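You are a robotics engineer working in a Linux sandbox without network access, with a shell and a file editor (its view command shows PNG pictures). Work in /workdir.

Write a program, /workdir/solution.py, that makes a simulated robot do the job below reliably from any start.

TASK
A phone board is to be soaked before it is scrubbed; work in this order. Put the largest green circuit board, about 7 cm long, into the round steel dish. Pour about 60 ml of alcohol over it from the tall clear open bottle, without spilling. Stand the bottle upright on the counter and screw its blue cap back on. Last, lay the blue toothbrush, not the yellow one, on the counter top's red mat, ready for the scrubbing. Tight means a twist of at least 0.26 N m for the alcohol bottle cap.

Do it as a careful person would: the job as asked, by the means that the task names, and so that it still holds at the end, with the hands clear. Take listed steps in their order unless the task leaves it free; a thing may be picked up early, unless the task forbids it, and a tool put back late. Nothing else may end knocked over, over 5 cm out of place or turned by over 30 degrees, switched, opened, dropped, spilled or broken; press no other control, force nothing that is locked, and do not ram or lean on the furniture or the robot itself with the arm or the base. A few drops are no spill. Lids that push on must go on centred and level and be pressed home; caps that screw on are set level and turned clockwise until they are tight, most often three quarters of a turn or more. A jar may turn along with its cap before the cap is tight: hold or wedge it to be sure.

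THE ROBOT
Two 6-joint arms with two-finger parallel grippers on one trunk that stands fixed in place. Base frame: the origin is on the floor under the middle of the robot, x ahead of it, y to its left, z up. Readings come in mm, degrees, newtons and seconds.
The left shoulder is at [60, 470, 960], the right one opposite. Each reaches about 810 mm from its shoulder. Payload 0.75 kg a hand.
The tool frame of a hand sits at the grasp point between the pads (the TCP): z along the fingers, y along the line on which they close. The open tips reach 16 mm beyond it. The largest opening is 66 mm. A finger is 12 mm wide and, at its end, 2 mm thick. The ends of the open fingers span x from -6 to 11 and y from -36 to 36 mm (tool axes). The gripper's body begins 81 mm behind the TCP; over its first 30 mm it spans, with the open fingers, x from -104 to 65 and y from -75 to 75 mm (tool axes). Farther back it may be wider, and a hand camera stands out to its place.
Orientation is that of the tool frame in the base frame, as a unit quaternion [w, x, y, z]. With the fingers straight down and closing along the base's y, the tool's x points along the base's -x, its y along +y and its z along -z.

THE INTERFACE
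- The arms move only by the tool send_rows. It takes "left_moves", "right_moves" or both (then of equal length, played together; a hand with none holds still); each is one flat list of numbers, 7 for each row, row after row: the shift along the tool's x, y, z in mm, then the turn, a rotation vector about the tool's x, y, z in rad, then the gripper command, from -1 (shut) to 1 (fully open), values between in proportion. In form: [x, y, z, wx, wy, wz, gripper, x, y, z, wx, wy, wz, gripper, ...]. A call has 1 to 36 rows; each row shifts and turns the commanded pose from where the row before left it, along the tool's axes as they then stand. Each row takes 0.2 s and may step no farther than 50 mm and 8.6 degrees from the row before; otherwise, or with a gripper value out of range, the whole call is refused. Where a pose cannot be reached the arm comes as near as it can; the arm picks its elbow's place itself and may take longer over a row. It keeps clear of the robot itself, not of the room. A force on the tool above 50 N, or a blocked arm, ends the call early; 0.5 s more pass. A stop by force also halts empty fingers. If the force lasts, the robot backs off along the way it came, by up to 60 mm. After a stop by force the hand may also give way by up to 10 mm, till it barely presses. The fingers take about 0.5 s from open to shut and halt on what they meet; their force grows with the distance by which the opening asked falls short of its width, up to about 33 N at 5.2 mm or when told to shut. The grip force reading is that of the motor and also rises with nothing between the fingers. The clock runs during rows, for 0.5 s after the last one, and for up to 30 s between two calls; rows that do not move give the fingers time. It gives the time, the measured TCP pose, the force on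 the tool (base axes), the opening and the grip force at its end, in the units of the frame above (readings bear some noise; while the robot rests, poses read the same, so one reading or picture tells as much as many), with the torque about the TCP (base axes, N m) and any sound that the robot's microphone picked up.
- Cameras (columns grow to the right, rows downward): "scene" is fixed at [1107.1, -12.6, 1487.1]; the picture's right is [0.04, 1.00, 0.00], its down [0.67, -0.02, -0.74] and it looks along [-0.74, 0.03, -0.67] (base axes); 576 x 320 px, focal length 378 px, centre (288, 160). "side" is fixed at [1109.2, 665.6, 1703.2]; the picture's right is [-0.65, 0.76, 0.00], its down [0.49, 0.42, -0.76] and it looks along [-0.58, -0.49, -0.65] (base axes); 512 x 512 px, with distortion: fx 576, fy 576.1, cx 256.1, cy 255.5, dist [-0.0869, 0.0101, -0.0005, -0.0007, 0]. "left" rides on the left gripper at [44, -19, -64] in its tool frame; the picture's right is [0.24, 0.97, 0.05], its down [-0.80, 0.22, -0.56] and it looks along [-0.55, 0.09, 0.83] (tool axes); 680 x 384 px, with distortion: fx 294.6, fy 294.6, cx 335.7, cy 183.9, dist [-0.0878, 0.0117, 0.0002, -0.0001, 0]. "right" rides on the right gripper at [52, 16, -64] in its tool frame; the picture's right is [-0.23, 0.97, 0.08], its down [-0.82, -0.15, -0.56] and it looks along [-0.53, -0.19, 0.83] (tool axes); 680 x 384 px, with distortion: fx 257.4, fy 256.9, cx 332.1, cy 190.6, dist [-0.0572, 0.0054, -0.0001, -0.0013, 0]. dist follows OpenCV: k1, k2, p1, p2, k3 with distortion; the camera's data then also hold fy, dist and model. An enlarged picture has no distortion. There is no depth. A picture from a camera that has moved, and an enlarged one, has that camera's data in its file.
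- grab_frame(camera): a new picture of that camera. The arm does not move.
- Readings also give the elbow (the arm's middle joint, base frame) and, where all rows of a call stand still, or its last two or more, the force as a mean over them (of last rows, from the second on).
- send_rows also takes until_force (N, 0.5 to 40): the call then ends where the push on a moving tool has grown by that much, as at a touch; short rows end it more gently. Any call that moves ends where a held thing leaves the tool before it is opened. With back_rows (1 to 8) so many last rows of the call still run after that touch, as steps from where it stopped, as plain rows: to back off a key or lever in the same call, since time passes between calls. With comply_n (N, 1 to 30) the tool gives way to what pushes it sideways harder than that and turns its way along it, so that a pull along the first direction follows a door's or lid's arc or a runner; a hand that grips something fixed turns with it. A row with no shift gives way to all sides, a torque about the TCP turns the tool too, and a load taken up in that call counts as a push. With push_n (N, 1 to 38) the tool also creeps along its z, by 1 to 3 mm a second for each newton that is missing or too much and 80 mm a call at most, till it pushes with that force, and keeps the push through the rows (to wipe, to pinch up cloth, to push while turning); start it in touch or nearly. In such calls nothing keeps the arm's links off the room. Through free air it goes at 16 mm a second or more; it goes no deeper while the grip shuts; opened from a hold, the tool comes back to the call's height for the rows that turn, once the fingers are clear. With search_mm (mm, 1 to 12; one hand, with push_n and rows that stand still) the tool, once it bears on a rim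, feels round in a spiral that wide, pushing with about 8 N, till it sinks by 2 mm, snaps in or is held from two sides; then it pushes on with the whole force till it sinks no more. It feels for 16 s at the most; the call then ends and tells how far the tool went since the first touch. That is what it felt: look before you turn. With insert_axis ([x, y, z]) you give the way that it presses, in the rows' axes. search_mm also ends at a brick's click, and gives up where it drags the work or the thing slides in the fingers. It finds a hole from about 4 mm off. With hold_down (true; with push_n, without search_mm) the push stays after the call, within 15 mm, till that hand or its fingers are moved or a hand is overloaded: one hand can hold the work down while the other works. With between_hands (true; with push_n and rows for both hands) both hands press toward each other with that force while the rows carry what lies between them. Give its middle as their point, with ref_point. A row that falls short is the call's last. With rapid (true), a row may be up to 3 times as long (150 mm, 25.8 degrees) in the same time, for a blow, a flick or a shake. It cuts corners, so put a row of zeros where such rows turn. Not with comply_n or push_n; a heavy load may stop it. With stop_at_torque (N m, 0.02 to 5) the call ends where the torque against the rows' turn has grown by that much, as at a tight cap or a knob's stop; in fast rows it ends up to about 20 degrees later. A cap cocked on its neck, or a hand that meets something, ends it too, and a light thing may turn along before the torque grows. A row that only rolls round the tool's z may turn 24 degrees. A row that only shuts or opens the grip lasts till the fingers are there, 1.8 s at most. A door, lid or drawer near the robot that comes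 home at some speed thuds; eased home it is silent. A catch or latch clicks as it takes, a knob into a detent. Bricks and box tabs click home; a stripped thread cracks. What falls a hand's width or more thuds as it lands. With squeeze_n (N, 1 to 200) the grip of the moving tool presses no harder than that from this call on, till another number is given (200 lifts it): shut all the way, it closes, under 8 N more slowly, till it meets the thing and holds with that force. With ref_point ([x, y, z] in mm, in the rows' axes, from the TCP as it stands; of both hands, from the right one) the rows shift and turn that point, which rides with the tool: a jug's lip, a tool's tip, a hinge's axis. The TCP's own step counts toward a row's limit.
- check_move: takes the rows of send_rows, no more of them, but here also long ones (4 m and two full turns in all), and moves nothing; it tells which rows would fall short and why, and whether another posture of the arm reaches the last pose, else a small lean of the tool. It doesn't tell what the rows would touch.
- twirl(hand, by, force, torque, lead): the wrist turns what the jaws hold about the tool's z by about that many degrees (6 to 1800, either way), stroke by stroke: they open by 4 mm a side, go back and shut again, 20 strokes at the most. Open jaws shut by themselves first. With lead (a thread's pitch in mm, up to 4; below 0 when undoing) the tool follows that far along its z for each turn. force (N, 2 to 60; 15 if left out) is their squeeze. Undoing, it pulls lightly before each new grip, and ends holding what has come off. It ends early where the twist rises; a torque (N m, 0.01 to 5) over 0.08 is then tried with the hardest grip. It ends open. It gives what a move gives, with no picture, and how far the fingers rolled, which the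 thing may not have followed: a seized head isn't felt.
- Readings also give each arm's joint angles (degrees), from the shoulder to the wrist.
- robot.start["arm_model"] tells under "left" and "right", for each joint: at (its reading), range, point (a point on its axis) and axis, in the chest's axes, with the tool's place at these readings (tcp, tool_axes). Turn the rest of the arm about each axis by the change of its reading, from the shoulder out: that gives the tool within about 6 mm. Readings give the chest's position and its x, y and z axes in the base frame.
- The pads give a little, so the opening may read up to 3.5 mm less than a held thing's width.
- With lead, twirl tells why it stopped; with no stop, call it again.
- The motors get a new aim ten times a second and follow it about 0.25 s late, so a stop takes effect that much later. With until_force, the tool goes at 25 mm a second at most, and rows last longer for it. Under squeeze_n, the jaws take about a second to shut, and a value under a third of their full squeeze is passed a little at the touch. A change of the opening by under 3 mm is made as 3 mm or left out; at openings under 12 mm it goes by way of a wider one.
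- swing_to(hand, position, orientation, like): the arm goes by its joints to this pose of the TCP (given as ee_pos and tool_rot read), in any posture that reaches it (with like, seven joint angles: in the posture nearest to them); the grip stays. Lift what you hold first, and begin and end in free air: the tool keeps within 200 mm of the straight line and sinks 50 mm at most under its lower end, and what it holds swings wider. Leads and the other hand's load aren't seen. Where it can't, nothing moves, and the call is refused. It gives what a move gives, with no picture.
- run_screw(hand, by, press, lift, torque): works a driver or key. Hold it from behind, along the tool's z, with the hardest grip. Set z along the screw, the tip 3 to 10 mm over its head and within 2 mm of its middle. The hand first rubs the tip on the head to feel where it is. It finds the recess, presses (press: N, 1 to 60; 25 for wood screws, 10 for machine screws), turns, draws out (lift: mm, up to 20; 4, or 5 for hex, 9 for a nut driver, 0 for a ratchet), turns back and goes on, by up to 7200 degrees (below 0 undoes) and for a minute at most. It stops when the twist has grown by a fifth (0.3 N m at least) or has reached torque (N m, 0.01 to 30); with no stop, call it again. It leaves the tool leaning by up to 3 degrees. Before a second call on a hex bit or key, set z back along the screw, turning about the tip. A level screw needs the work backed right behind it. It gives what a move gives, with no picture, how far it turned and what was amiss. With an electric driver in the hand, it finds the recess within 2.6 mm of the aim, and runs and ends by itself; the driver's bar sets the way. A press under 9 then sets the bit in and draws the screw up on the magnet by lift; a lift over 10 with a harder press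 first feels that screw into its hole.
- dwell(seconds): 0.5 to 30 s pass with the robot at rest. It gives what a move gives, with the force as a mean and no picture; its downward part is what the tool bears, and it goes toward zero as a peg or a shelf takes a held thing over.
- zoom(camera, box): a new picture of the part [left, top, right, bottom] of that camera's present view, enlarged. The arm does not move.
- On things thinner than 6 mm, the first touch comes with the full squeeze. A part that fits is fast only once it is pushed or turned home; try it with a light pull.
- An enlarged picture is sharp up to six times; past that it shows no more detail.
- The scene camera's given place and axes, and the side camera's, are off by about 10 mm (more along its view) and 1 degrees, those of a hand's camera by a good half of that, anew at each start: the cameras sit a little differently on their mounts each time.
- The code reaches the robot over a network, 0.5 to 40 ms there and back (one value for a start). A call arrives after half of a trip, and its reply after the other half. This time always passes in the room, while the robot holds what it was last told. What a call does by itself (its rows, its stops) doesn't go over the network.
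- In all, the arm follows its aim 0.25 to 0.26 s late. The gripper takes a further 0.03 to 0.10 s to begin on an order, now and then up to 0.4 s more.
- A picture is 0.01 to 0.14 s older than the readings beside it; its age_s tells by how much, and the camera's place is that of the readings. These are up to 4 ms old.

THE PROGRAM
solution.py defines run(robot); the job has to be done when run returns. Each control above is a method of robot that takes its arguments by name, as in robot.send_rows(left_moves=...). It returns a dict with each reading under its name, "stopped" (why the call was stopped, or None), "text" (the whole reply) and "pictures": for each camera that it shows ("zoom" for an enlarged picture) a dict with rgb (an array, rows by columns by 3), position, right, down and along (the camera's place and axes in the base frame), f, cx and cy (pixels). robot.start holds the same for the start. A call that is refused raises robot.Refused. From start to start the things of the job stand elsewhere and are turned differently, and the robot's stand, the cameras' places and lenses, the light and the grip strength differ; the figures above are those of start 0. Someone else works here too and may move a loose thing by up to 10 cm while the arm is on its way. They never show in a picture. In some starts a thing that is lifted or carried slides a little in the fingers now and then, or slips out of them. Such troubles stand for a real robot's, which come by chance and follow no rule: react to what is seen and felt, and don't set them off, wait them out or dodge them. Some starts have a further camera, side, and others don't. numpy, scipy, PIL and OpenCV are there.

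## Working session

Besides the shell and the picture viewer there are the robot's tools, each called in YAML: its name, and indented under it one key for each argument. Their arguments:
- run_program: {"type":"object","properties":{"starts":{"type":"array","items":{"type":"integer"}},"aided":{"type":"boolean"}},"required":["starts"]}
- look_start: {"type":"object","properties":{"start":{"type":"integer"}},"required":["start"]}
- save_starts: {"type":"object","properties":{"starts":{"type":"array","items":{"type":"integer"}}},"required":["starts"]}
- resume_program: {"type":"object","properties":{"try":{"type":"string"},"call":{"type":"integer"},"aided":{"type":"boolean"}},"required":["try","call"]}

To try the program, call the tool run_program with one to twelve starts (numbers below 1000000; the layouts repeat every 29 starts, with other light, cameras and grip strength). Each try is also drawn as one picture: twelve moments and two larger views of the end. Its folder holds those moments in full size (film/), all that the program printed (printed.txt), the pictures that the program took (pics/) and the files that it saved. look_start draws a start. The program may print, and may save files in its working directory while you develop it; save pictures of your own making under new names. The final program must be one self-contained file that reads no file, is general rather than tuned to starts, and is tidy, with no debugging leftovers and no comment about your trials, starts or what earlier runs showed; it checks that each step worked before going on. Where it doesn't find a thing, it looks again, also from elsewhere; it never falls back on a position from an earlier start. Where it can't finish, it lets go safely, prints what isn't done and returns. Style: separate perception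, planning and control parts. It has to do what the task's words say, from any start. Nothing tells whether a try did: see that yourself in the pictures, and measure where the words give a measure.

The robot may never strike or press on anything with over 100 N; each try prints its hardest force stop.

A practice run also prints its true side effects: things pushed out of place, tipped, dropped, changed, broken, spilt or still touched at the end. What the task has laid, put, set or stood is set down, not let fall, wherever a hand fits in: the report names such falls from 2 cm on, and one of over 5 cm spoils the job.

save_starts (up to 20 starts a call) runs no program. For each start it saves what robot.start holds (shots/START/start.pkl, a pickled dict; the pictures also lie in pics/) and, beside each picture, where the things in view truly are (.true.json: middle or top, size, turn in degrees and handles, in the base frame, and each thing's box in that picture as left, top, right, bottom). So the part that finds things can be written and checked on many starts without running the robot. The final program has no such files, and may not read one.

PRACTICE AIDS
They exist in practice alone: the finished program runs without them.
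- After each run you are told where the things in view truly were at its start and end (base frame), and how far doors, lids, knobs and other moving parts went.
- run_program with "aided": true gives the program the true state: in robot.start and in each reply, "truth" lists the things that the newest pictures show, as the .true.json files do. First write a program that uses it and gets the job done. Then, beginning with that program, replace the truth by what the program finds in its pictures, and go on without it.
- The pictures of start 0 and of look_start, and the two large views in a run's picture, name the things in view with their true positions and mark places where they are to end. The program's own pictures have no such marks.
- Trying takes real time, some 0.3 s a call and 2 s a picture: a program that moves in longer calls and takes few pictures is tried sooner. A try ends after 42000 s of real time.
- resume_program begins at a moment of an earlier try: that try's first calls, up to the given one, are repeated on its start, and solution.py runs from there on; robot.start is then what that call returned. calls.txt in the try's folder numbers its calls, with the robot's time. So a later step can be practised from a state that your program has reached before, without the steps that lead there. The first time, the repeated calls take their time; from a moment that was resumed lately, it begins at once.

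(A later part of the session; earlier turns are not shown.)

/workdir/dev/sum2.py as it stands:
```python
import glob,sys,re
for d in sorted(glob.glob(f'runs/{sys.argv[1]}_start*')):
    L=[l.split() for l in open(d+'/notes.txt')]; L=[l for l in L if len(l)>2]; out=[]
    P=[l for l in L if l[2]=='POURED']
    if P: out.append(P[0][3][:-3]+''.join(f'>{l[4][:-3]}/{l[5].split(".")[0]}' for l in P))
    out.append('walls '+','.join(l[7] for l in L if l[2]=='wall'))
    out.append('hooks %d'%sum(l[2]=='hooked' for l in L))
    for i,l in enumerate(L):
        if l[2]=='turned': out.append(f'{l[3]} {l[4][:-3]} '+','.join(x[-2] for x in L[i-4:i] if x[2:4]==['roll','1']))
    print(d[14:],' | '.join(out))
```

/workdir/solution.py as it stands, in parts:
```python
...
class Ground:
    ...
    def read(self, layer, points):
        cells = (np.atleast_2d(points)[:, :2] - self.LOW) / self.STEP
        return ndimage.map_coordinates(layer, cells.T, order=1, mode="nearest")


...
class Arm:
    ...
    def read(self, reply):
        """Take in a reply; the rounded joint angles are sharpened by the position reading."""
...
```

run_program:
  starts: [219,220,221,222,223,224,225,226,227,228]

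```text
start 219: the program ran to its end; ended at 418 s after 227 calls; force stops 0; side effects: none; picture: runs/043_start219/film.png
truly, at the start (base frame, mm): donor board middle [315.0, 349.0, 785.0], turned -30.0 degrees; steel wash dish middle [431.0, 157.0, 805.0], turned 53.0 degrees; alcohol bottle middle [365.0, -9.0, 857.0], turned -32.0 degrees; repair counter top [620.0, 238.0, 784.0], turned 96.0 degrees; old toothbrush middle [416.0, -211.0, 791.0], turned 143.0 degrees; red heat mat top [565.0, -15.0, 785.0], turned 83.0 degrees; alcohol bottle cap middle [387.0, -98.0, 791.0], turned 93.0 degrees; dispenser dish middle [643.0, -237.0, 882.0], slid to -0.0 (shut 0.0, open 5.0); black glue cap middle [539.0, 225.0, 796.0], turned -84.0 degrees; alcohol dispenser middle [643.0, -237.0, 828.0], turned 134.0 degrees; black glue tube middle [544.0, 182.0, 790.0], turned -84.0 degrees; toothbrush middle [626.0, -23.0, 793.0], turned 84.0 degrees; flux tub lid middle [669.0, -155.0, 813.0], turned 96.0 degrees; hex screwdriver middle [620.0, 213.0, 840.0], turned 96.0 degrees; star screwdriver middle [625.0, 169.0, 840.0], turned 96.0 degrees; tripoint screwdriver middle [625.0, 193.0, 840.0], turned 96.0 degrees
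truly, at the end (base frame, mm): donor board middle [432.0, 148.0, 789.0], turned -28.0 degrees; steel wash dish middle [431.0, 157.0, 805.0], turned 53.0 degrees; alcohol bottle middle [342.0, 2.0, 857.0], turned -25.0 degrees; repair counter top [620.0, 238.0, 784.0], turned 96.0 degrees; old toothbrush middle [560.0, -14.0, 793.0], turned -95.0 degrees; red heat mat top [565.0, -14.0, 785.0], turned 83.0 degrees; screen warmer plug middle [557.0, 401.0, 816.0], turned 96.0 degrees; cell charger plug middle [547.0, 489.0, 816.0], turned 96.0 degrees; earpiece drawer middle [546.0, 671.0, 947.0], slid to -0.0 (shut 0.0, open 90.0); sponge middle [579.0, -416.0, 800.0]; UV lamp plug middle [537.0, 577.0, 816.0], turned 96.0 degrees; motor drawer middle [546.0, 671.0, 898.0], slid to -0.0 (shut 0.0, open 90.0); dispenser dish middle [643.0, -237.0, 882.0], slid to -0.0 (shut 0.0, open 5.0); hot-air station plug middle [643.0, -323.0, 816.0], turned 96.0 degrees; black glue cap middle [539.0, 225.0, 796.0], turned -84.0 degrees; hex screwdriver middle [620.0, 213.0, 840.0], turned 96.0 degrees
truly, parts that move: dispenser dish slides from 0 (shut) to 5 (open) mm: -0 at the start, -0 to -0 on the way, -0 at the end; earpiece drawer slides from 0 (shut) to 90 (open) mm: -0 at the start, -0 to -0 on the way, -0 at the end; motor drawer slides from 0 (shut) to 90 (open) mm: -0 at the start, -0 to -0 on the way, -0 at the end
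Poured 59 ml.
Done.

start 220: the program ran to its end; ended at 480 s after 258 calls; force stops 0; side effects: none; picture: runs/043_start220/film.png
truly, at the start (base frame, mm): donor board middle [425.0, 243.0, 790.0], turned -52.0 degrees; steel wash dish middle [452.0, 136.0, 809.0], turned 118.0 degrees; alcohol bottle middle [489.0, -182.0, 862.0], turned 95.0 degrees; repair counter top [684.0, 68.0, 788.0], turned 86.0 degrees; old toothbrush middle [484.0, -361.0, 795.0], turned 172.0 degrees; red heat mat top [604.0, -170.0, 790.0], turned 85.0 degrees; alcohol bottle cap middle [376.0, -218.0, 796.0], turned 35.0 degrees; dispenser dish middle [627.0, -401.0, 886.0], slid to -0.0 (shut 0.0, open 5.0); alcohol dispenser middle [627.0, -401.0, 833.0], turned 93.0 degrees; flux tub lid middle [660.0, -327.0, 818.0], turned 86.0 degrees; toothbrush middle [665.0, -176.0, 797.0], turned 86.0 degrees; flux tub middle [660.0, -327.0, 804.0], turned 86.0 degrees; cross screwdriver middle [674.0, -24.0, 842.0], turned 86.0 degrees; hot-air station plug middle [603.0, -487.0, 821.0], turned 86.0 degrees; black glue cap middle [602.0, 67.0, 799.0], turned -94.0 degrees; black glue tube middle [599.0, 27.0, 794.0], turned -94.0 degrees
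truly, at the end (base frame, mm): donor board middle [451.0, 130.0, 794.0], turned -49.0 degrees; steel wash dish middle [452.0, 136.0, 809.0], turned 118.0 degrees; alcohol bottle middle [373.0, -98.0, 862.0], turned 121.0 degrees; repair counter top [684.0, 68.0, 788.0], turned 86.0 degrees; old toothbrush middle [601.0, -166.0, 797.0], turned -93.0 degrees; red heat mat top [604.0, -170.0, 790.0], turned 85.0 degrees; alcohol bottle cap middle [373.0, -98.0, 931.0], turned -67.0 degrees; dispenser dish middle [627.0, -401.0, 886.0], slid to -0.0 (shut 0.0, open 5.0); hot-air station plug middle [603.0, -487.0, 821.0], turned 86.0 degrees; alcohol dispenser middle [627.0, -401.0, 833.0], turned 93.0 degrees; earpiece drawer middle [692.0, 508.0, 952.0], slid to 0.0 (shut 0.0, open 90.0); sponge middle [572.0, -593.0, 804.0]; cell charger plug middle [659.0, 329.0, 821.0], turned 86.0 degrees; UV lamp plug middle [666.0, 417.0, 821.0], turned 86.0 degrees; flux tub lid middle [660.0, -327.0, 818.0], turned 86.0 degrees; screen warmer plug middle [653.0, 240.0, 821.0], turned 86.0 degrees
truly, parts that move: dispenser dish slides from 0 (shut) to 5 (open) mm: -0 at the start, -0 to -0 on the way, -0 at the end; earpiece drawer slides from 0 (shut) to 90 (open) mm: 0 at the start, 0 to 0 on the way, 0 at the end
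Poured 57 ml.
Trouble: the right arm stopped: stopped in row 7 (right hand): the held thing left the tool; the commanded pose is now the measured one.
Done.

start 221: the program ran to its end; ended at 423 s after 236 calls; force stops 0; side effects: none; picture: runs/043_start221/film.png
truly, at the start (base frame, mm): donor board middle [357.0, 161.0, 783.0], turned -128.0 degrees; steel wash dish middle [430.0, 68.0, 803.0], turned 3.0 degrees; alcohol bottle middle [482.0, -121.0, 855.0], turned 88.0 degrees; repair counter top [678.0, 128.0, 782.0], turned 94.0 degrees; old toothbrush middle [573.0, -284.0, 789.0], turned -89.0 degrees; red heat mat top [638.0, -110.0, 783.0], turned 98.0 degrees; alcohol bottle cap middle [429.0, -185.0, 789.0], turned 132.0 degrees; black glue cap middle [597.0, 114.0, 793.0], turned -86.0 degrees; black glue tube middle [600.0, 75.0, 788.0], turned -86.0 degrees; clear glue cap middle [632.0, 117.0, 793.0], turned -86.0 degrees; clear glue tube middle [635.0, 78.0, 788.0], turned -86.0 degrees; hex screwdriver middle [679.0, 105.0, 836.0], turned 94.0 degrees; screen warmer plug middle [621.0, 293.0, 814.0], turned 94.0 degrees; tripoint screwdriver middle [681.0, 82.0, 836.0], turned 94.0 degrees; star screwdriver middle [683.0, 58.0, 836.0], turned 94.0 degrees; cross screwdriver middle [682.0, 36.0, 836.0], turned 94.0 degrees
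truly, at the end (base frame, mm): donor board middle [426.0, 68.0, 787.0], turned -128.0 degrees; steel wash dish middle [430.0, 68.0, 803.0], turned 3.0 degrees; alcohol bottle middle [440.0, -68.0, 855.0], turned 48.0 degrees; repair counter top [678.0, 128.0, 782.0], turned 94.0 degrees; old toothbrush middle [634.0, -109.0, 791.0], turned -81.0 degrees; red heat mat top [637.0, -110.0, 783.0], turned 98.0 degrees; cell charger plug middle [614.0, 382.0, 814.0], turned 94.0 degrees; UV lamp plug middle [607.0, 470.0, 814.0], turned 94.0 degrees; alcohol bottle cap middle [440.0, -68.0, 925.0], turned 15.0 degrees; screen warmer plug middle [621.0, 293.0, 814.0], turned 94.0 degrees; dispenser dish middle [687.0, -348.0, 880.0], slid to -0.0 (shut 0.0, open 5.0); sponge middle [616.0, -519.0, 798.0]; hot-air station plug middle [680.0, -433.0, 814.0], turned 94.0 degrees; alcohol dispenser middle [687.0, -348.0, 826.0], turned 52.0 degrees
truly, parts that move: dispenser dish slides from 0 (shut) to 5 (open) mm: -0 at the start, -0 to -0 on the way, -0 at the end
Poured 63 ml.
Done.

start 222: the program ran to its end; ended at 404 s after 231 calls; force stops 0; side effects: none; picture: runs/043_start222/film.png
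truly, at the start (base frame, mm): donor board middle [374.0, 221.0, 781.0], turned -13.0 degrees; steel wash dish middle [457.0, 26.0, 800.0], turned -141.0 degrees; alcohol bottle middle [477.0, -84.0, 853.0], turned 176.0 degrees; repair counter top [634.0, 129.0, 779.0], turned 89.0 degrees; old toothbrush middle [354.0, -338.0, 786.0], turned -129.0 degrees; red heat mat top [580.0, -113.0, 781.0], turned 89.0 degrees; alcohol bottle cap middle [355.0, -176.0, 787.0], turned 126.0 degrees; dispenser dish middle [607.0, -353.0, 878.0], slid to -0.0 (shut 0.0, open 5.0); black glue cap middle [553.0, 128.0, 792.0], turned -91.0 degrees; black glue tube middle [552.0, 83.0, 786.0], turned -91.0 degrees; clear glue cap middle [588.0, 127.0, 792.0], turned -91.0 degrees; flux tub lid middle [629.0, -266.0, 809.0], turned 110.0 degrees; hex screwdriver middle [631.0, 102.0, 831.0], turned 89.0 degrees; clear glue tube middle [587.0, 82.0, 786.0], turned -91.0 degrees; tripoint screwdriver middle [631.0, 83.0, 831.0], turned 89.0 degrees; alcohol dispenser middle [607.0, -353.0, 824.0], turned 77.0 degrees
truly, at the end (base frame, mm): donor board middle [463.0, 23.0, 785.0], turned 60.0 degrees; steel wash dish middle [457.0, 26.0, 800.0], turned -141.0 degrees; alcohol bottle middle [343.0, -54.0, 853.0], turned 178.0 degrees; repair counter top [634.0, 129.0, 779.0], turned 89.0 degrees; old toothbrush middle [577.0, -116.0, 788.0], turned -91.0 degrees; red heat mat top [579.0, -113.0, 781.0], turned 89.0 degrees; dispenser dish middle [607.0, -353.0, 878.0], slid to -0.0 (shut 0.0, open 5.0); hot-air station plug middle [589.0, -431.0, 812.0], turned 89.0 degrees; cell charger plug middle [592.0, 387.0, 812.0], turned 89.0 degrees; sponge middle [530.0, -519.0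, 795.0]; UV lamp plug middle [593.0, 475.0, 812.0], turned 89.0 degrees; screen warmer plug middle [592.0, 298.0, 812.0], turned 89.0 degrees; alcohol dispenser middle [607.0, -353.0, 824.0], turned 77.0 degrees; alcohol bottle cap middle [343.0, -54.0, 923.0], turned 12.0 degrees; flux tub lid middle [629.0, -266.0, 809.0], turned 110.0 degrees; flux tub middle [629.0, -266.0, 795.0], turned 110.0 degrees
truly, parts that move: dispenser dish slides from 0 (shut) to 5 (open) mm: -0 at the start, -0 to -0 on the way, -0 at the end
Poured 57 ml.
Done.

start 223: the program ran to its end; ended at 423 s after 225 calls; force stops 0; side effects: none; picture: runs/043_start223/film.png
truly, at the start (base frame, mm): donor board middle [288.0, 423.0, 783.0], turned -93.0 degrees; steel wash dish middle [405.0, 216.0, 803.0], turned 39.0 degrees; alcohol bottle middle [366.0, 4.0, 856.0], turned 177.0 degrees; repair counter top [623.0, 229.0, 782.0], turned 96.0 degrees; old toothbrush middle [445.0, -275.0, 789.0], turned -165.0 degrees; red heat mat top [588.0, -11.0, 784.0], turned 94.0 degrees; alcohol bottle cap middle [367.0, -91.0, 790.0], turned 53.0 degrees; black glue cap middle [542.0, 216.0, 794.0], turned -84.0 degrees; black glue tube middle [547.0, 174.0, 788.0], turned -84.0 degrees; hex screwdriver middle [623.0, 200.0, 831.0], turned 96.0 degrees; clear glue cap middle [577.0, 219.0, 794.0], turned -84.0 degrees; tripoint screwdriver middle [627.0, 182.0, 831.0], turned 96.0 degrees; star screwdriver middle [630.0, 160.0, 831.0], turned 96.0 degrees; clear glue tube middle [581.0, 177.0, 788.0], turned -84.0 degrees; screen warmer plug middle [562.0, 392.0, 815.0], turned 96.0 degrees; cross screwdriver middle [629.0, 139.0, 831.0], turned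 96.0 degrees
truly, at the end (base frame, mm): donor board middle [399.0, 212.0, 787.0], turned -89.0 degrees; steel wash dish middle [405.0, 216.0, 803.0], turned 39.0 degrees; alcohol bottle middle [367.0, -179.0, 856.0], turned 167.0 degrees; repair counter top [623.0, 229.0, 782.0], turned 96.0 degrees; old toothbrush middle [586.0, -9.0, 791.0], turned 94.0 degrees; red heat mat top [588.0, -11.0, 784.0], turned 94.0 degrees; alcohol bottle cap middle [367.0, -179.0, 925.0], turned -68.0 degrees; screen warmer plug middle [562.0, 392.0, 815.0], turned 96.0 degrees; cell charger plug middle [553.0, 481.0, 815.0], turned 96.0 degrees; earpiece drawer middle [553.0, 663.0, 945.0], slid to -0.0 (shut 0.0, open 90.0); UV lamp plug middle [544.0, 569.0, 815.0], turned 96.0 degrees; sponge middle [583.0, -440.0, 798.0]; motor drawer middle [553.0, 663.0, 896.0], slid to 0.0 (shut 0.0, open 90.0); dispenser dish middle [649.0, -252.0, 880.0], slid to -0.0 (shut 0.0, open 5.0); hot-air station plug middle [640.0, -332.0, 815.0], turned 96.0 degrees; black glue cap middle [542.0, 216.0, 794.0], turned -84.0 degrees
truly, parts that move: earpiece drawer slides from 0 (shut) to 90 (open) mm: -0 at the start, -0 to -0 on the way, -0 at the end; motor drawer slides from 0 (shut) to 90 (open) mm: 0 at the start, 0 to 0 on the way, 0 at the end; shield drawer slides from 0 (shut) to 90 (open) mm: 0 at the start, 0 to 0 on the way, 0 at the end; dispenser dish slides from 0 (shut) to 5 (open) mm: -0 at the start, -0 to -0 on the way, -0 at the end; sprung contact pins slides from 0 (shut) to 3 (open) mm: -0 at the start, -0 to -0 on the way, -0 at the end; sim tray drawer slides from 0 (shut) to 90 (open) mm: 0 at the start, 0 to 0 on the way, 0 at the end
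Poured 58 ml.
Done.

start 224: the program ran to its end; ended at 399 s after 225 calls; force stops 0; side effects: none; picture: runs/043_start224/film.png
truly, at the start (base frame, mm): donor board middle [410.0, 194.0, 776.0], turned 96.0 degrees; steel wash dish middle [454.0, 71.0, 796.0], turned 65.0 degrees; alcohol bottle middle [317.0, -79.0, 848.0], turned 29.0 degrees; repair counter top [623.0, 127.0, 775.0], turned 90.0 degrees; old toothbrush middle [400.0, -235.0, 782.0], turned -93.0 degrees; red heat mat top [573.0, -116.0, 776.0], turned 90.0 degrees; alcohol bottle cap middle [347.0, -180.0, 782.0], turned 83.0 degrees; dispenser dish middle [593.0, -347.0, 873.0], slid to -0.0 (shut 0.0, open 5.0); black glue cap middle [542.0, 124.0, 787.0], turned -90.0 degrees; black glue tube middle [542.0, 79.0, 782.0], turned -90.0 degrees; clear glue cap middle [577.0, 124.0, 787.0], turned -90.0 degrees; alcohol dispenser middle [593.0, -347.0, 819.0], turned 120.0 degrees; hex screwdriver middle [620.0, 103.0, 831.0], turned 90.0 degrees; tripoint screwdriver middle [623.0, 82.0, 831.0], turned 90.0 degrees; clear glue tube middle [577.0, 80.0, 782.0], turned -90.0 degrees; star screwdriver middle [624.0, 59.0, 831.0], turned 90.0 degrees
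truly, at the end (base frame, mm): donor board middle [461.0, 74.0, 780.0], turned 98.0 degrees; steel wash dish middle [454.0, 71.0, 796.0], turned 65.0 degrees; alcohol bottle middle [325.0, -68.0, 848.0], turned 25.0 degrees; repair counter top [623.0, 127.0, 775.0], turned 90.0 degrees; old toothbrush middle [569.0, -118.0, 784.0], turned -88.0 degrees; red heat mat top [573.0, -116.0, 776.0], turned 90.0 degrees; dispenser dish middle [593.0, -347.0, 873.0], slid to -0.0 (shut 0.0, open 5.0); earpiece drawer middle [595.0, 566.0, 938.0], slid to 0.0 (shut 0.0, open 90.0); cell charger plug middle [577.0, 385.0, 807.0], turned 90.0 degrees; motor drawer middle [595.0, 566.0, 889.0], slid to 0.0 (shut 0.0, open 90.0); UV lamp plug middle [576.0, 473.0, 807.0], turned 90.0 degrees; hot-air station plug middle [588.0, -433.0, 807.0], turned 90.0 degrees; sponge middle [512.0, -537.0, 791.0]; alcohol bottle cap middle [325.0, -68.0, 918.0], turned -29.0 degrees; screen warmer plug middle [577.0, 296.0, 807.0], turned 90.0 degrees; alcohol dispenser middle [593.0, -347.0, 819.0], turned 120.0 degrees
truly, parts that move: dispenser dish slides from 0 (shut) to 5 (open) mm: -0 at the start, -0 to -0 on the way, -0 at the end; earpiece drawer slides from 0 (shut) to 90 (open) mm: 0 at the start, 0 to 0 on the way, 0 at the end; motor drawer slides from 0 (shut) to 90 (open) mm: 0 at the start, 0 to 0 on the way, 0 at the end; ringer drawer slides from 0 (shut) to 90 (open) mm: 0 at the start, 0 to 0 on the way, 0 at the end; shield drawer slides from 0 (shut) to 90 (open) mm: 0 at the start, 0 to 0 on the way, 0 at the end; sim tray drawer slides from 0 (shut) to 90 (open) mm: 0 at the start, 0 to 0 on the way, 0 at the end
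Poured 61 ml.
Done.

start 225: the program ran to its end; ended at 398 s after 220 calls; force stops 0; side effects: none; picture: runs/043_start225/film.png
truly, at the start (base frame, mm): donor board middle [360.0, 270.0, 778.0], turned 45.0 degrees; steel wash dish middle [419.0, 115.0, 797.0], turned 62.0 degrees; alcohol bottle middle [409.0, -97.0, 850.0], turned 87.0 degrees; repair counter top [655.0, 93.0, 776.0], turned 88.0 degrees; old toothbrush middle [405.0, -370.0, 783.0], turned -180.0 degrees; red heat mat top [580.0, -149.0, 778.0], turned 93.0 degrees; alcohol bottle cap middle [365.0, -184.0, 784.0], turned 62.0 degrees; dispenser dish middle [607.0, -378.0, 875.0], slid to -0.0 (shut 0.0, open 5.0); black glue cap middle [573.0, 94.0, 789.0], turned -92.0 degrees; black glue tube middle [571.0, 49.0, 784.0], turned -92.0 degrees; toothbrush middle [642.0, -146.0, 785.0], turned 94.0 degrees; alcohol dispenser middle [607.0, -378.0, 821.0], turned 111.0 degrees; flux tub lid middle [645.0, -303.0, 806.0], turned 88.0 degrees
truly, at the end (base frame, mm): donor board middle [427.0, 112.0, 782.0], turned 49.0 degrees; steel wash dish middle [420.0, 115.0, 797.0], turned 61.0 degrees; alcohol bottle middle [354.0, -69.0, 850.0], turned 87.0 degrees; repair counter top [655.0, 93.0, 776.0], turned 88.0 degrees; old toothbrush middle [577.0, -153.0, 785.0], turned -87.0 degrees; red heat mat top [580.0, -149.0, 778.0], turned 93.0 degrees; dispenser dish middle [607.0, -378.0, 875.0], slid to -0.0 (shut 0.0, open 5.0); earpiece drawer middle [647.0, 532.0, 940.0], slid to -0.0 (shut 0.0, open 90.0); sponge middle [504.0, -546.0, 793.0]; alcohol bottle cap middle [354.0, -69.0, 920.0], turned -57.0 degrees; hot-air station plug middle [593.0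, -465.0, 809.0], turned 88.0 degrees; alcohol dispenser middle [607.0, -378.0, 821.0], turned 111.0 degrees; motor drawer middle [647.0, 532.0, 891.0], slid to 0.0 (shut 0.0, open 90.0); cell charger plug middle [620.0, 352.0, 809.0], turned 88.0 degrees; UV lamp plug middle [624.0, 440.0, 809.0], turned 88.0 degrees; screen warmer plug middle [617.0, 263.0, 809.0], turned 88.0 degrees
truly, parts that move: dispenser dish slides from 0 (shut) to 5 (open) mm: -0 at the start, -0 to -0 on the way, -0 at the end; earpiece drawer slides from 0 (shut) to 90 (open) mm: -0 at the start, -0 to -0 on the way, -0 at the end; motor drawer slides from 0 (shut) to 90 (open) mm: 0 at the start, 0 to 0 on the way, 0 at the end
Poured 58 ml.
Done.

start 226: the program ran to its end; ended at 396 s after 216 calls; force stops 0; side effects: none; picture: runs/043_start226/film.png
truly, at the start (base frame, mm): donor board middle [344.0, 252.0, 783.0], turned -83.0 degrees; steel wash dish middle [398.0, 111.0, 802.0], turned 92.0 degrees; alcohol bottle middle [461.0, -190.0, 855.0], turned 82.0 degrees; repair counter top [655.0, 78.0, 781.0], turned 84.0 degrees; old toothbrush middle [351.0, -374.0, 788.0], turned -169.0 degrees; red heat mat top [578.0, -159.0, 783.0], turned 84.0 degrees; alcohol bottle cap middle [336.0, -189.0, 789.0], turned 84.0 degrees; black glue cap middle [573.0, 79.0, 792.0], turned -96.0 degrees; black glue tube middle [569.0, 39.0, 787.0], turned -96.0 degrees; hex screwdriver middle [649.0, 53.0, 835.0], turned 84.0 degrees; clear glue cap middle [608.0, 76.0, 792.0], turned -96.0 degrees; clear glue tube middle [604.0, 36.0, 787.0], turned -96.0 degrees; cross screwdriver middle [642.0, -15.0, 835.0], turned 84.0 degrees; tripoint screwdriver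 middle [650.0, 32.0, 835.0], turned 84.0 degrees; star screwdriver middle [647.0, 8.0, 835.0], turned 84.0 degrees; screwdriver block middle [647.0, 20.0, 801.0], turned 84.0 degrees
truly, at the end (base frame, mm): donor board middle [394.0, 105.0, 787.0], turned -78.0 degrees; steel wash dish middle [398.0, 111.0, 802.0], turned 92.0 degrees; alcohol bottle middle [343.0, -69.0, 855.0], turned 96.0 degrees; repair counter top [655.0, 78.0, 781.0], turned 84.0 degrees; old toothbrush middle [575.0, -157.0, 790.0], turned -94.0 degrees; red heat mat top [578.0, -159.0, 783.0], turned 84.0 degrees; dispenser dish middle [587.0, -396.0, 879.0], slid to -0.0 (shut 0.0, open 5.0); hot-air station plug middle [560.0, -476.0, 814.0], turned 84.0 degrees; alcohol dispenser middle [587.0, -396.0, 826.0], turned 108.0 degrees; alcohol bottle cap middle [343.0, -69.0, 924.0], turned -15.0 degrees; sponge middle [525.0, -594.0, 797.0]; cell charger plug middle [636.0, 339.0, 814.0], turned 84.0 degrees; UV lamp plug middle [645.0, 427.0, 814.0], turned 84.0 degrees; flux tub lid middle [621.0, -317.0, 811.0], turned 84.0 degrees; screen warmer plug middle [627.0, 250.0, 814.0], turned 84.0 degrees; flux tub middle [621.0, -317.0, 797.0], turned 84.0 degrees
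truly, parts that move: dispenser dish slides from 0 (shut) to 5 (open) mm: -0 at the start, -0 to -0 on the way, -0 at the end; earpiece drawer slides from 0 (shut) to 90 (open) mm: -0 at the start, -0 to -0 on the way, -0 at the end
Poured 61 ml.
Done.

start 227: the program ran to its end; ended at 490 s after 250 calls; force stops 0; side effects: none; picture: runs/043_start227/film.png
truly, at the start (base frame, mm): donor board middle [309.0, 333.0, 778.0], turned 129.0 degrees; steel wash dish middle [449.0, 157.0, 797.0], turned 69.0 degrees; alcohol bottle middle [382.0, -96.0, 850.0], turned -26.0 degrees; repair counter top [630.0, 99.0, 776.0], turned 93.0 degrees; old toothbrush middle [488.0, -295.0, 783.0], turned 71.0 degrees; red heat mat top [585.0, -143.0, 778.0], turned 92.0 degrees; alcohol bottle cap middle [371.0, -206.0, 784.0], turned 136.0 degrees; black glue tube middle [551.0, 48.0, 783.0], turned -87.0 degrees; dispenser dish middle [629.0, -373.0, 875.0], slid to -0.0 (shut 0.0, open 5.0); cross screwdriver middle [632.0, 7.0, 829.0], turned 93.0 degrees; black glue cap middle [549.0, 91.0, 789.0], turned -87.0 degrees; toothbrush middle [646.0, -142.0, 785.0], turned 93.0 degrees; star screwdriver middle [631.0, 31.0, 829.0], turned 93.0 degrees; clear glue tube middle [586.0, 50.0, 783.0], turned -87.0 degrees; flux tub lid middle [656.0, -296.0, 806.0], turned 93.0 degrees; tripoint screwdriver middle [632.0, 53.0, 829.0], turned 93.0 degrees
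truly, at the end (base frame, mm): donor board middle [451.0, 163.0, 782.0], turned 131.0 degrees; steel wash dish middle [449.0, 157.0, 797.0], turned 69.0 degrees; alcohol bottle middle [345.0, -77.0, 850.0], turned -38.0 degrees; repair counter top [630.0, 99.0, 776.0], turned 93.0 degrees; old toothbrush middle [581.0, -142.0, 785.0], turned -87.0 degrees; red heat mat top [583.0, -143.0, 778.0], turned 91.0 degrees; UV lamp plug middle [568.0, 442.0, 809.0], turned 93.0 degrees; cell charger plug middle [573.0, 355.0, 809.0], turned 93.0 degrees; dispenser dish middle [629.0, -373.0, 875.0], slid to -0.0 (shut 0.0, open 5.0); alcohol bottle cap middle [345.0, -77.0, 920.0], turned -9.0 degrees; screen warmer plug middle [577.0, 266.0, 809.0], turned 93.0 degrees; hot-air station plug middle [619.0, -462.0, 809.0], turned 93.0 degrees; alcohol dispenser middle [629.0, -373.0, 821.0], turned 109.0 degrees; sim tray drawer middle [583.0, 536.0, 793.0], slid to 0.0 (shut 0.0, open 90.0); sponge middle [562.0, -577.0, 793.0]; cell charger cord middle [647.0, 370.0, 797.0]
truly, parts that move: dispenser dish slides from 0 (shut) to 5 (open) mm: -0 at the start, -0 to -0 on the way, -0 at the end; sim tray drawer slides from 0 (shut) to 90 (open) mm: 0 at the start, 0 to 0 on the way, 0 at the end; shield drawer slides from 0 (shut) to 90 (open) mm: 0 at the start, 0 to 0 on the way, 0 at the end
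Poured 59 ml.
Done.

start 228: the program ran to its end; ended at 419 s after 229 calls; force stops 0; side effects: none; picture: runs/043_start228/film.png
truly, at the start (base frame, mm): donor board middle [341.0, 159.0, 772.0], turned 1.0 degrees; steel wash dish middle [461.0, 70.0, 791.0], turned -154.0 degrees; alcohol bottle middle [479.0, -187.0, 844.0], turned -99.0 degrees; repair counter top [657.0, 98.0, 770.0], turned 91.0 degrees; old toothbrush middle [500.0, -416.0, 777.0], turned -65.0 degrees; red heat mat top [604.0, -147.0, 772.0], turned 95.0 degrees; alcohol bottle cap middle [396.0, -206.0, 778.0], turned 81.0 degrees; black glue cap middle [576.0, 92.0, 782.0], turned -89.0 degrees; dispenser dish middle [636.0, -369.0, 868.0], slid to -0.0 (shut 0.0, open 5.0); black glue tube middle [577.0, 49.0, 777.0], turned -89.0 degrees; clear glue cap middle [611.0, 93.0, 782.0], turned -89.0 degrees; hex screwdriver middle [653.0, 89.0, 822.0], turned 93.0 degrees; clear glue tube middle [612.0, 50.0, 777.0], turned -89.0 degrees; tripoint screwdriver middle [656.0, 70.0, 822.0], turned 93.0 degrees; cross screwdriver middle [656.0, 25.0, 822.0], turned 93.0 degrees; star screwdriver middle [657.0, 47.0, 822.0], turned 93.0 degrees
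truly, at the end (base frame, mm): donor board middle [470.0, 68.0, 776.0], turned 40.0 degrees; steel wash dish middle [462.0, 71.0, 791.0], turned -155.0 degrees; alcohol bottle middle [370.0, -99.0, 844.0], turned -83.0 degrees; repair counter top [657.0, 98.0, 770.0], turned 91.0 degrees; old toothbrush middle [600.0, -151.0, 779.0], turned 96.0 degrees; red heat mat top [600.0, -148.0, 772.0], turned 95.0 degrees; alcohol bottle cap middle [370.0, -99.0, 913.0], turned -38.0 degrees; dispenser dish middle [636.0, -369.0, 868.0], slid to -0.0 (shut 0.0, open 5.0); UV lamp plug middle [605.0, 443.0, 803.0], turned 91.0 degrees; cell charger plug middle [607.0, 355.0, 803.0], turned 91.0 degrees; screen warmer plug middle [609.0, 266.0, 803.0], turned 91.0 degrees; hot-air station plug middle [630.0, -463.0, 803.0], turned 91.0 degrees; alcohol dispenser middle [636.0, -369.0, 815.0], turned 101.0 degrees; sponge middle [591.0, -568.0, 786.0]; sim tray drawer middle [622.0, 536.0, 787.0], slid to 0.0 (shut 0.0, open 90.0); flux tub lid middle [672.0, -298.0, 800.0], turned 91.0 degrees
truly, parts that move: dispenser dish slides from 0 (shut) to 5 (open) mm: -0 at the start, -0 to -0 on the way, -0 at the end; sim tray drawer slides from 0 (shut) to 90 (open) mm: 0 at the start, 0 to 0 on the way, 0 at the end
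Poured 60 ml.
Done.
```

```bash
cd /workdir && export OMP_NUM_THREADS=1 && python dev/final.py && wc -l solution.py && cmp solution.py tmp/final_v1.py && echo same && python -c "import ast;ast.parse(open('solution.py').read())" && grep -n -i -E "open\(|pickle|truth|debug|imwrite|\.save|start 0|trial|run 0" solution.py | head -20; python dev/sum2.py 043 | tail -40
```

```text
unused top ['run']
unused attrs set()
long [] lines 2286 bytes 105809
[]
2286 solution.py
same
219 138>100/99>78/80 | walls 1.40,1.05,1.02 | hooks 1 | True 285 0.51,0.47,0.49,0.55
220 171>135/132>114/114 | walls 1.37,1.33,1.38 | hooks 1 | True 277 0.12,0.14,0.32,0.59
221 159>119/116>99/97 | walls 1.17,1.32,1.12 | hooks 1 | True 276 0.19,0.17,0.28,0.52
222 160>122/120>100/103 | walls 1.45,1.46,1.17 | hooks 1 | True 275 0.50,0.50,0.47,0.52
223 158>120/120>98/100 | walls 0.99,1.03,0.94 | hooks 1 | True 276 0.14,0.36,0.42,0.57
224 145>108/105>84/84 | walls 1.29,1.08,0.50 | hooks 1 | True 282 -0.03,0.08,0.28,0.52
225 164>127/123>105/106 | walls 1.46,1.60,1.47 | hooks 1 | True 273 0.12,0.11,0.38,0.56
226 127>94/95>66/66 | walls 1.40,0.95,0.74 | hooks 1 | True 271 0.08,0.33,0.47,0.68
227 146>107/96>87/97>86/92>85/87 | walls 1.20,0.96,0.93,0.92,0.98,1.11,1.04 | hooks 1 | True 292 0.09,0.29,0.48,0.75
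228 145>107/108>84/85 | walls 1.56,1.40,1.26 | hooks 1 | True 274 0.23,0.27,0.48,0.71
```

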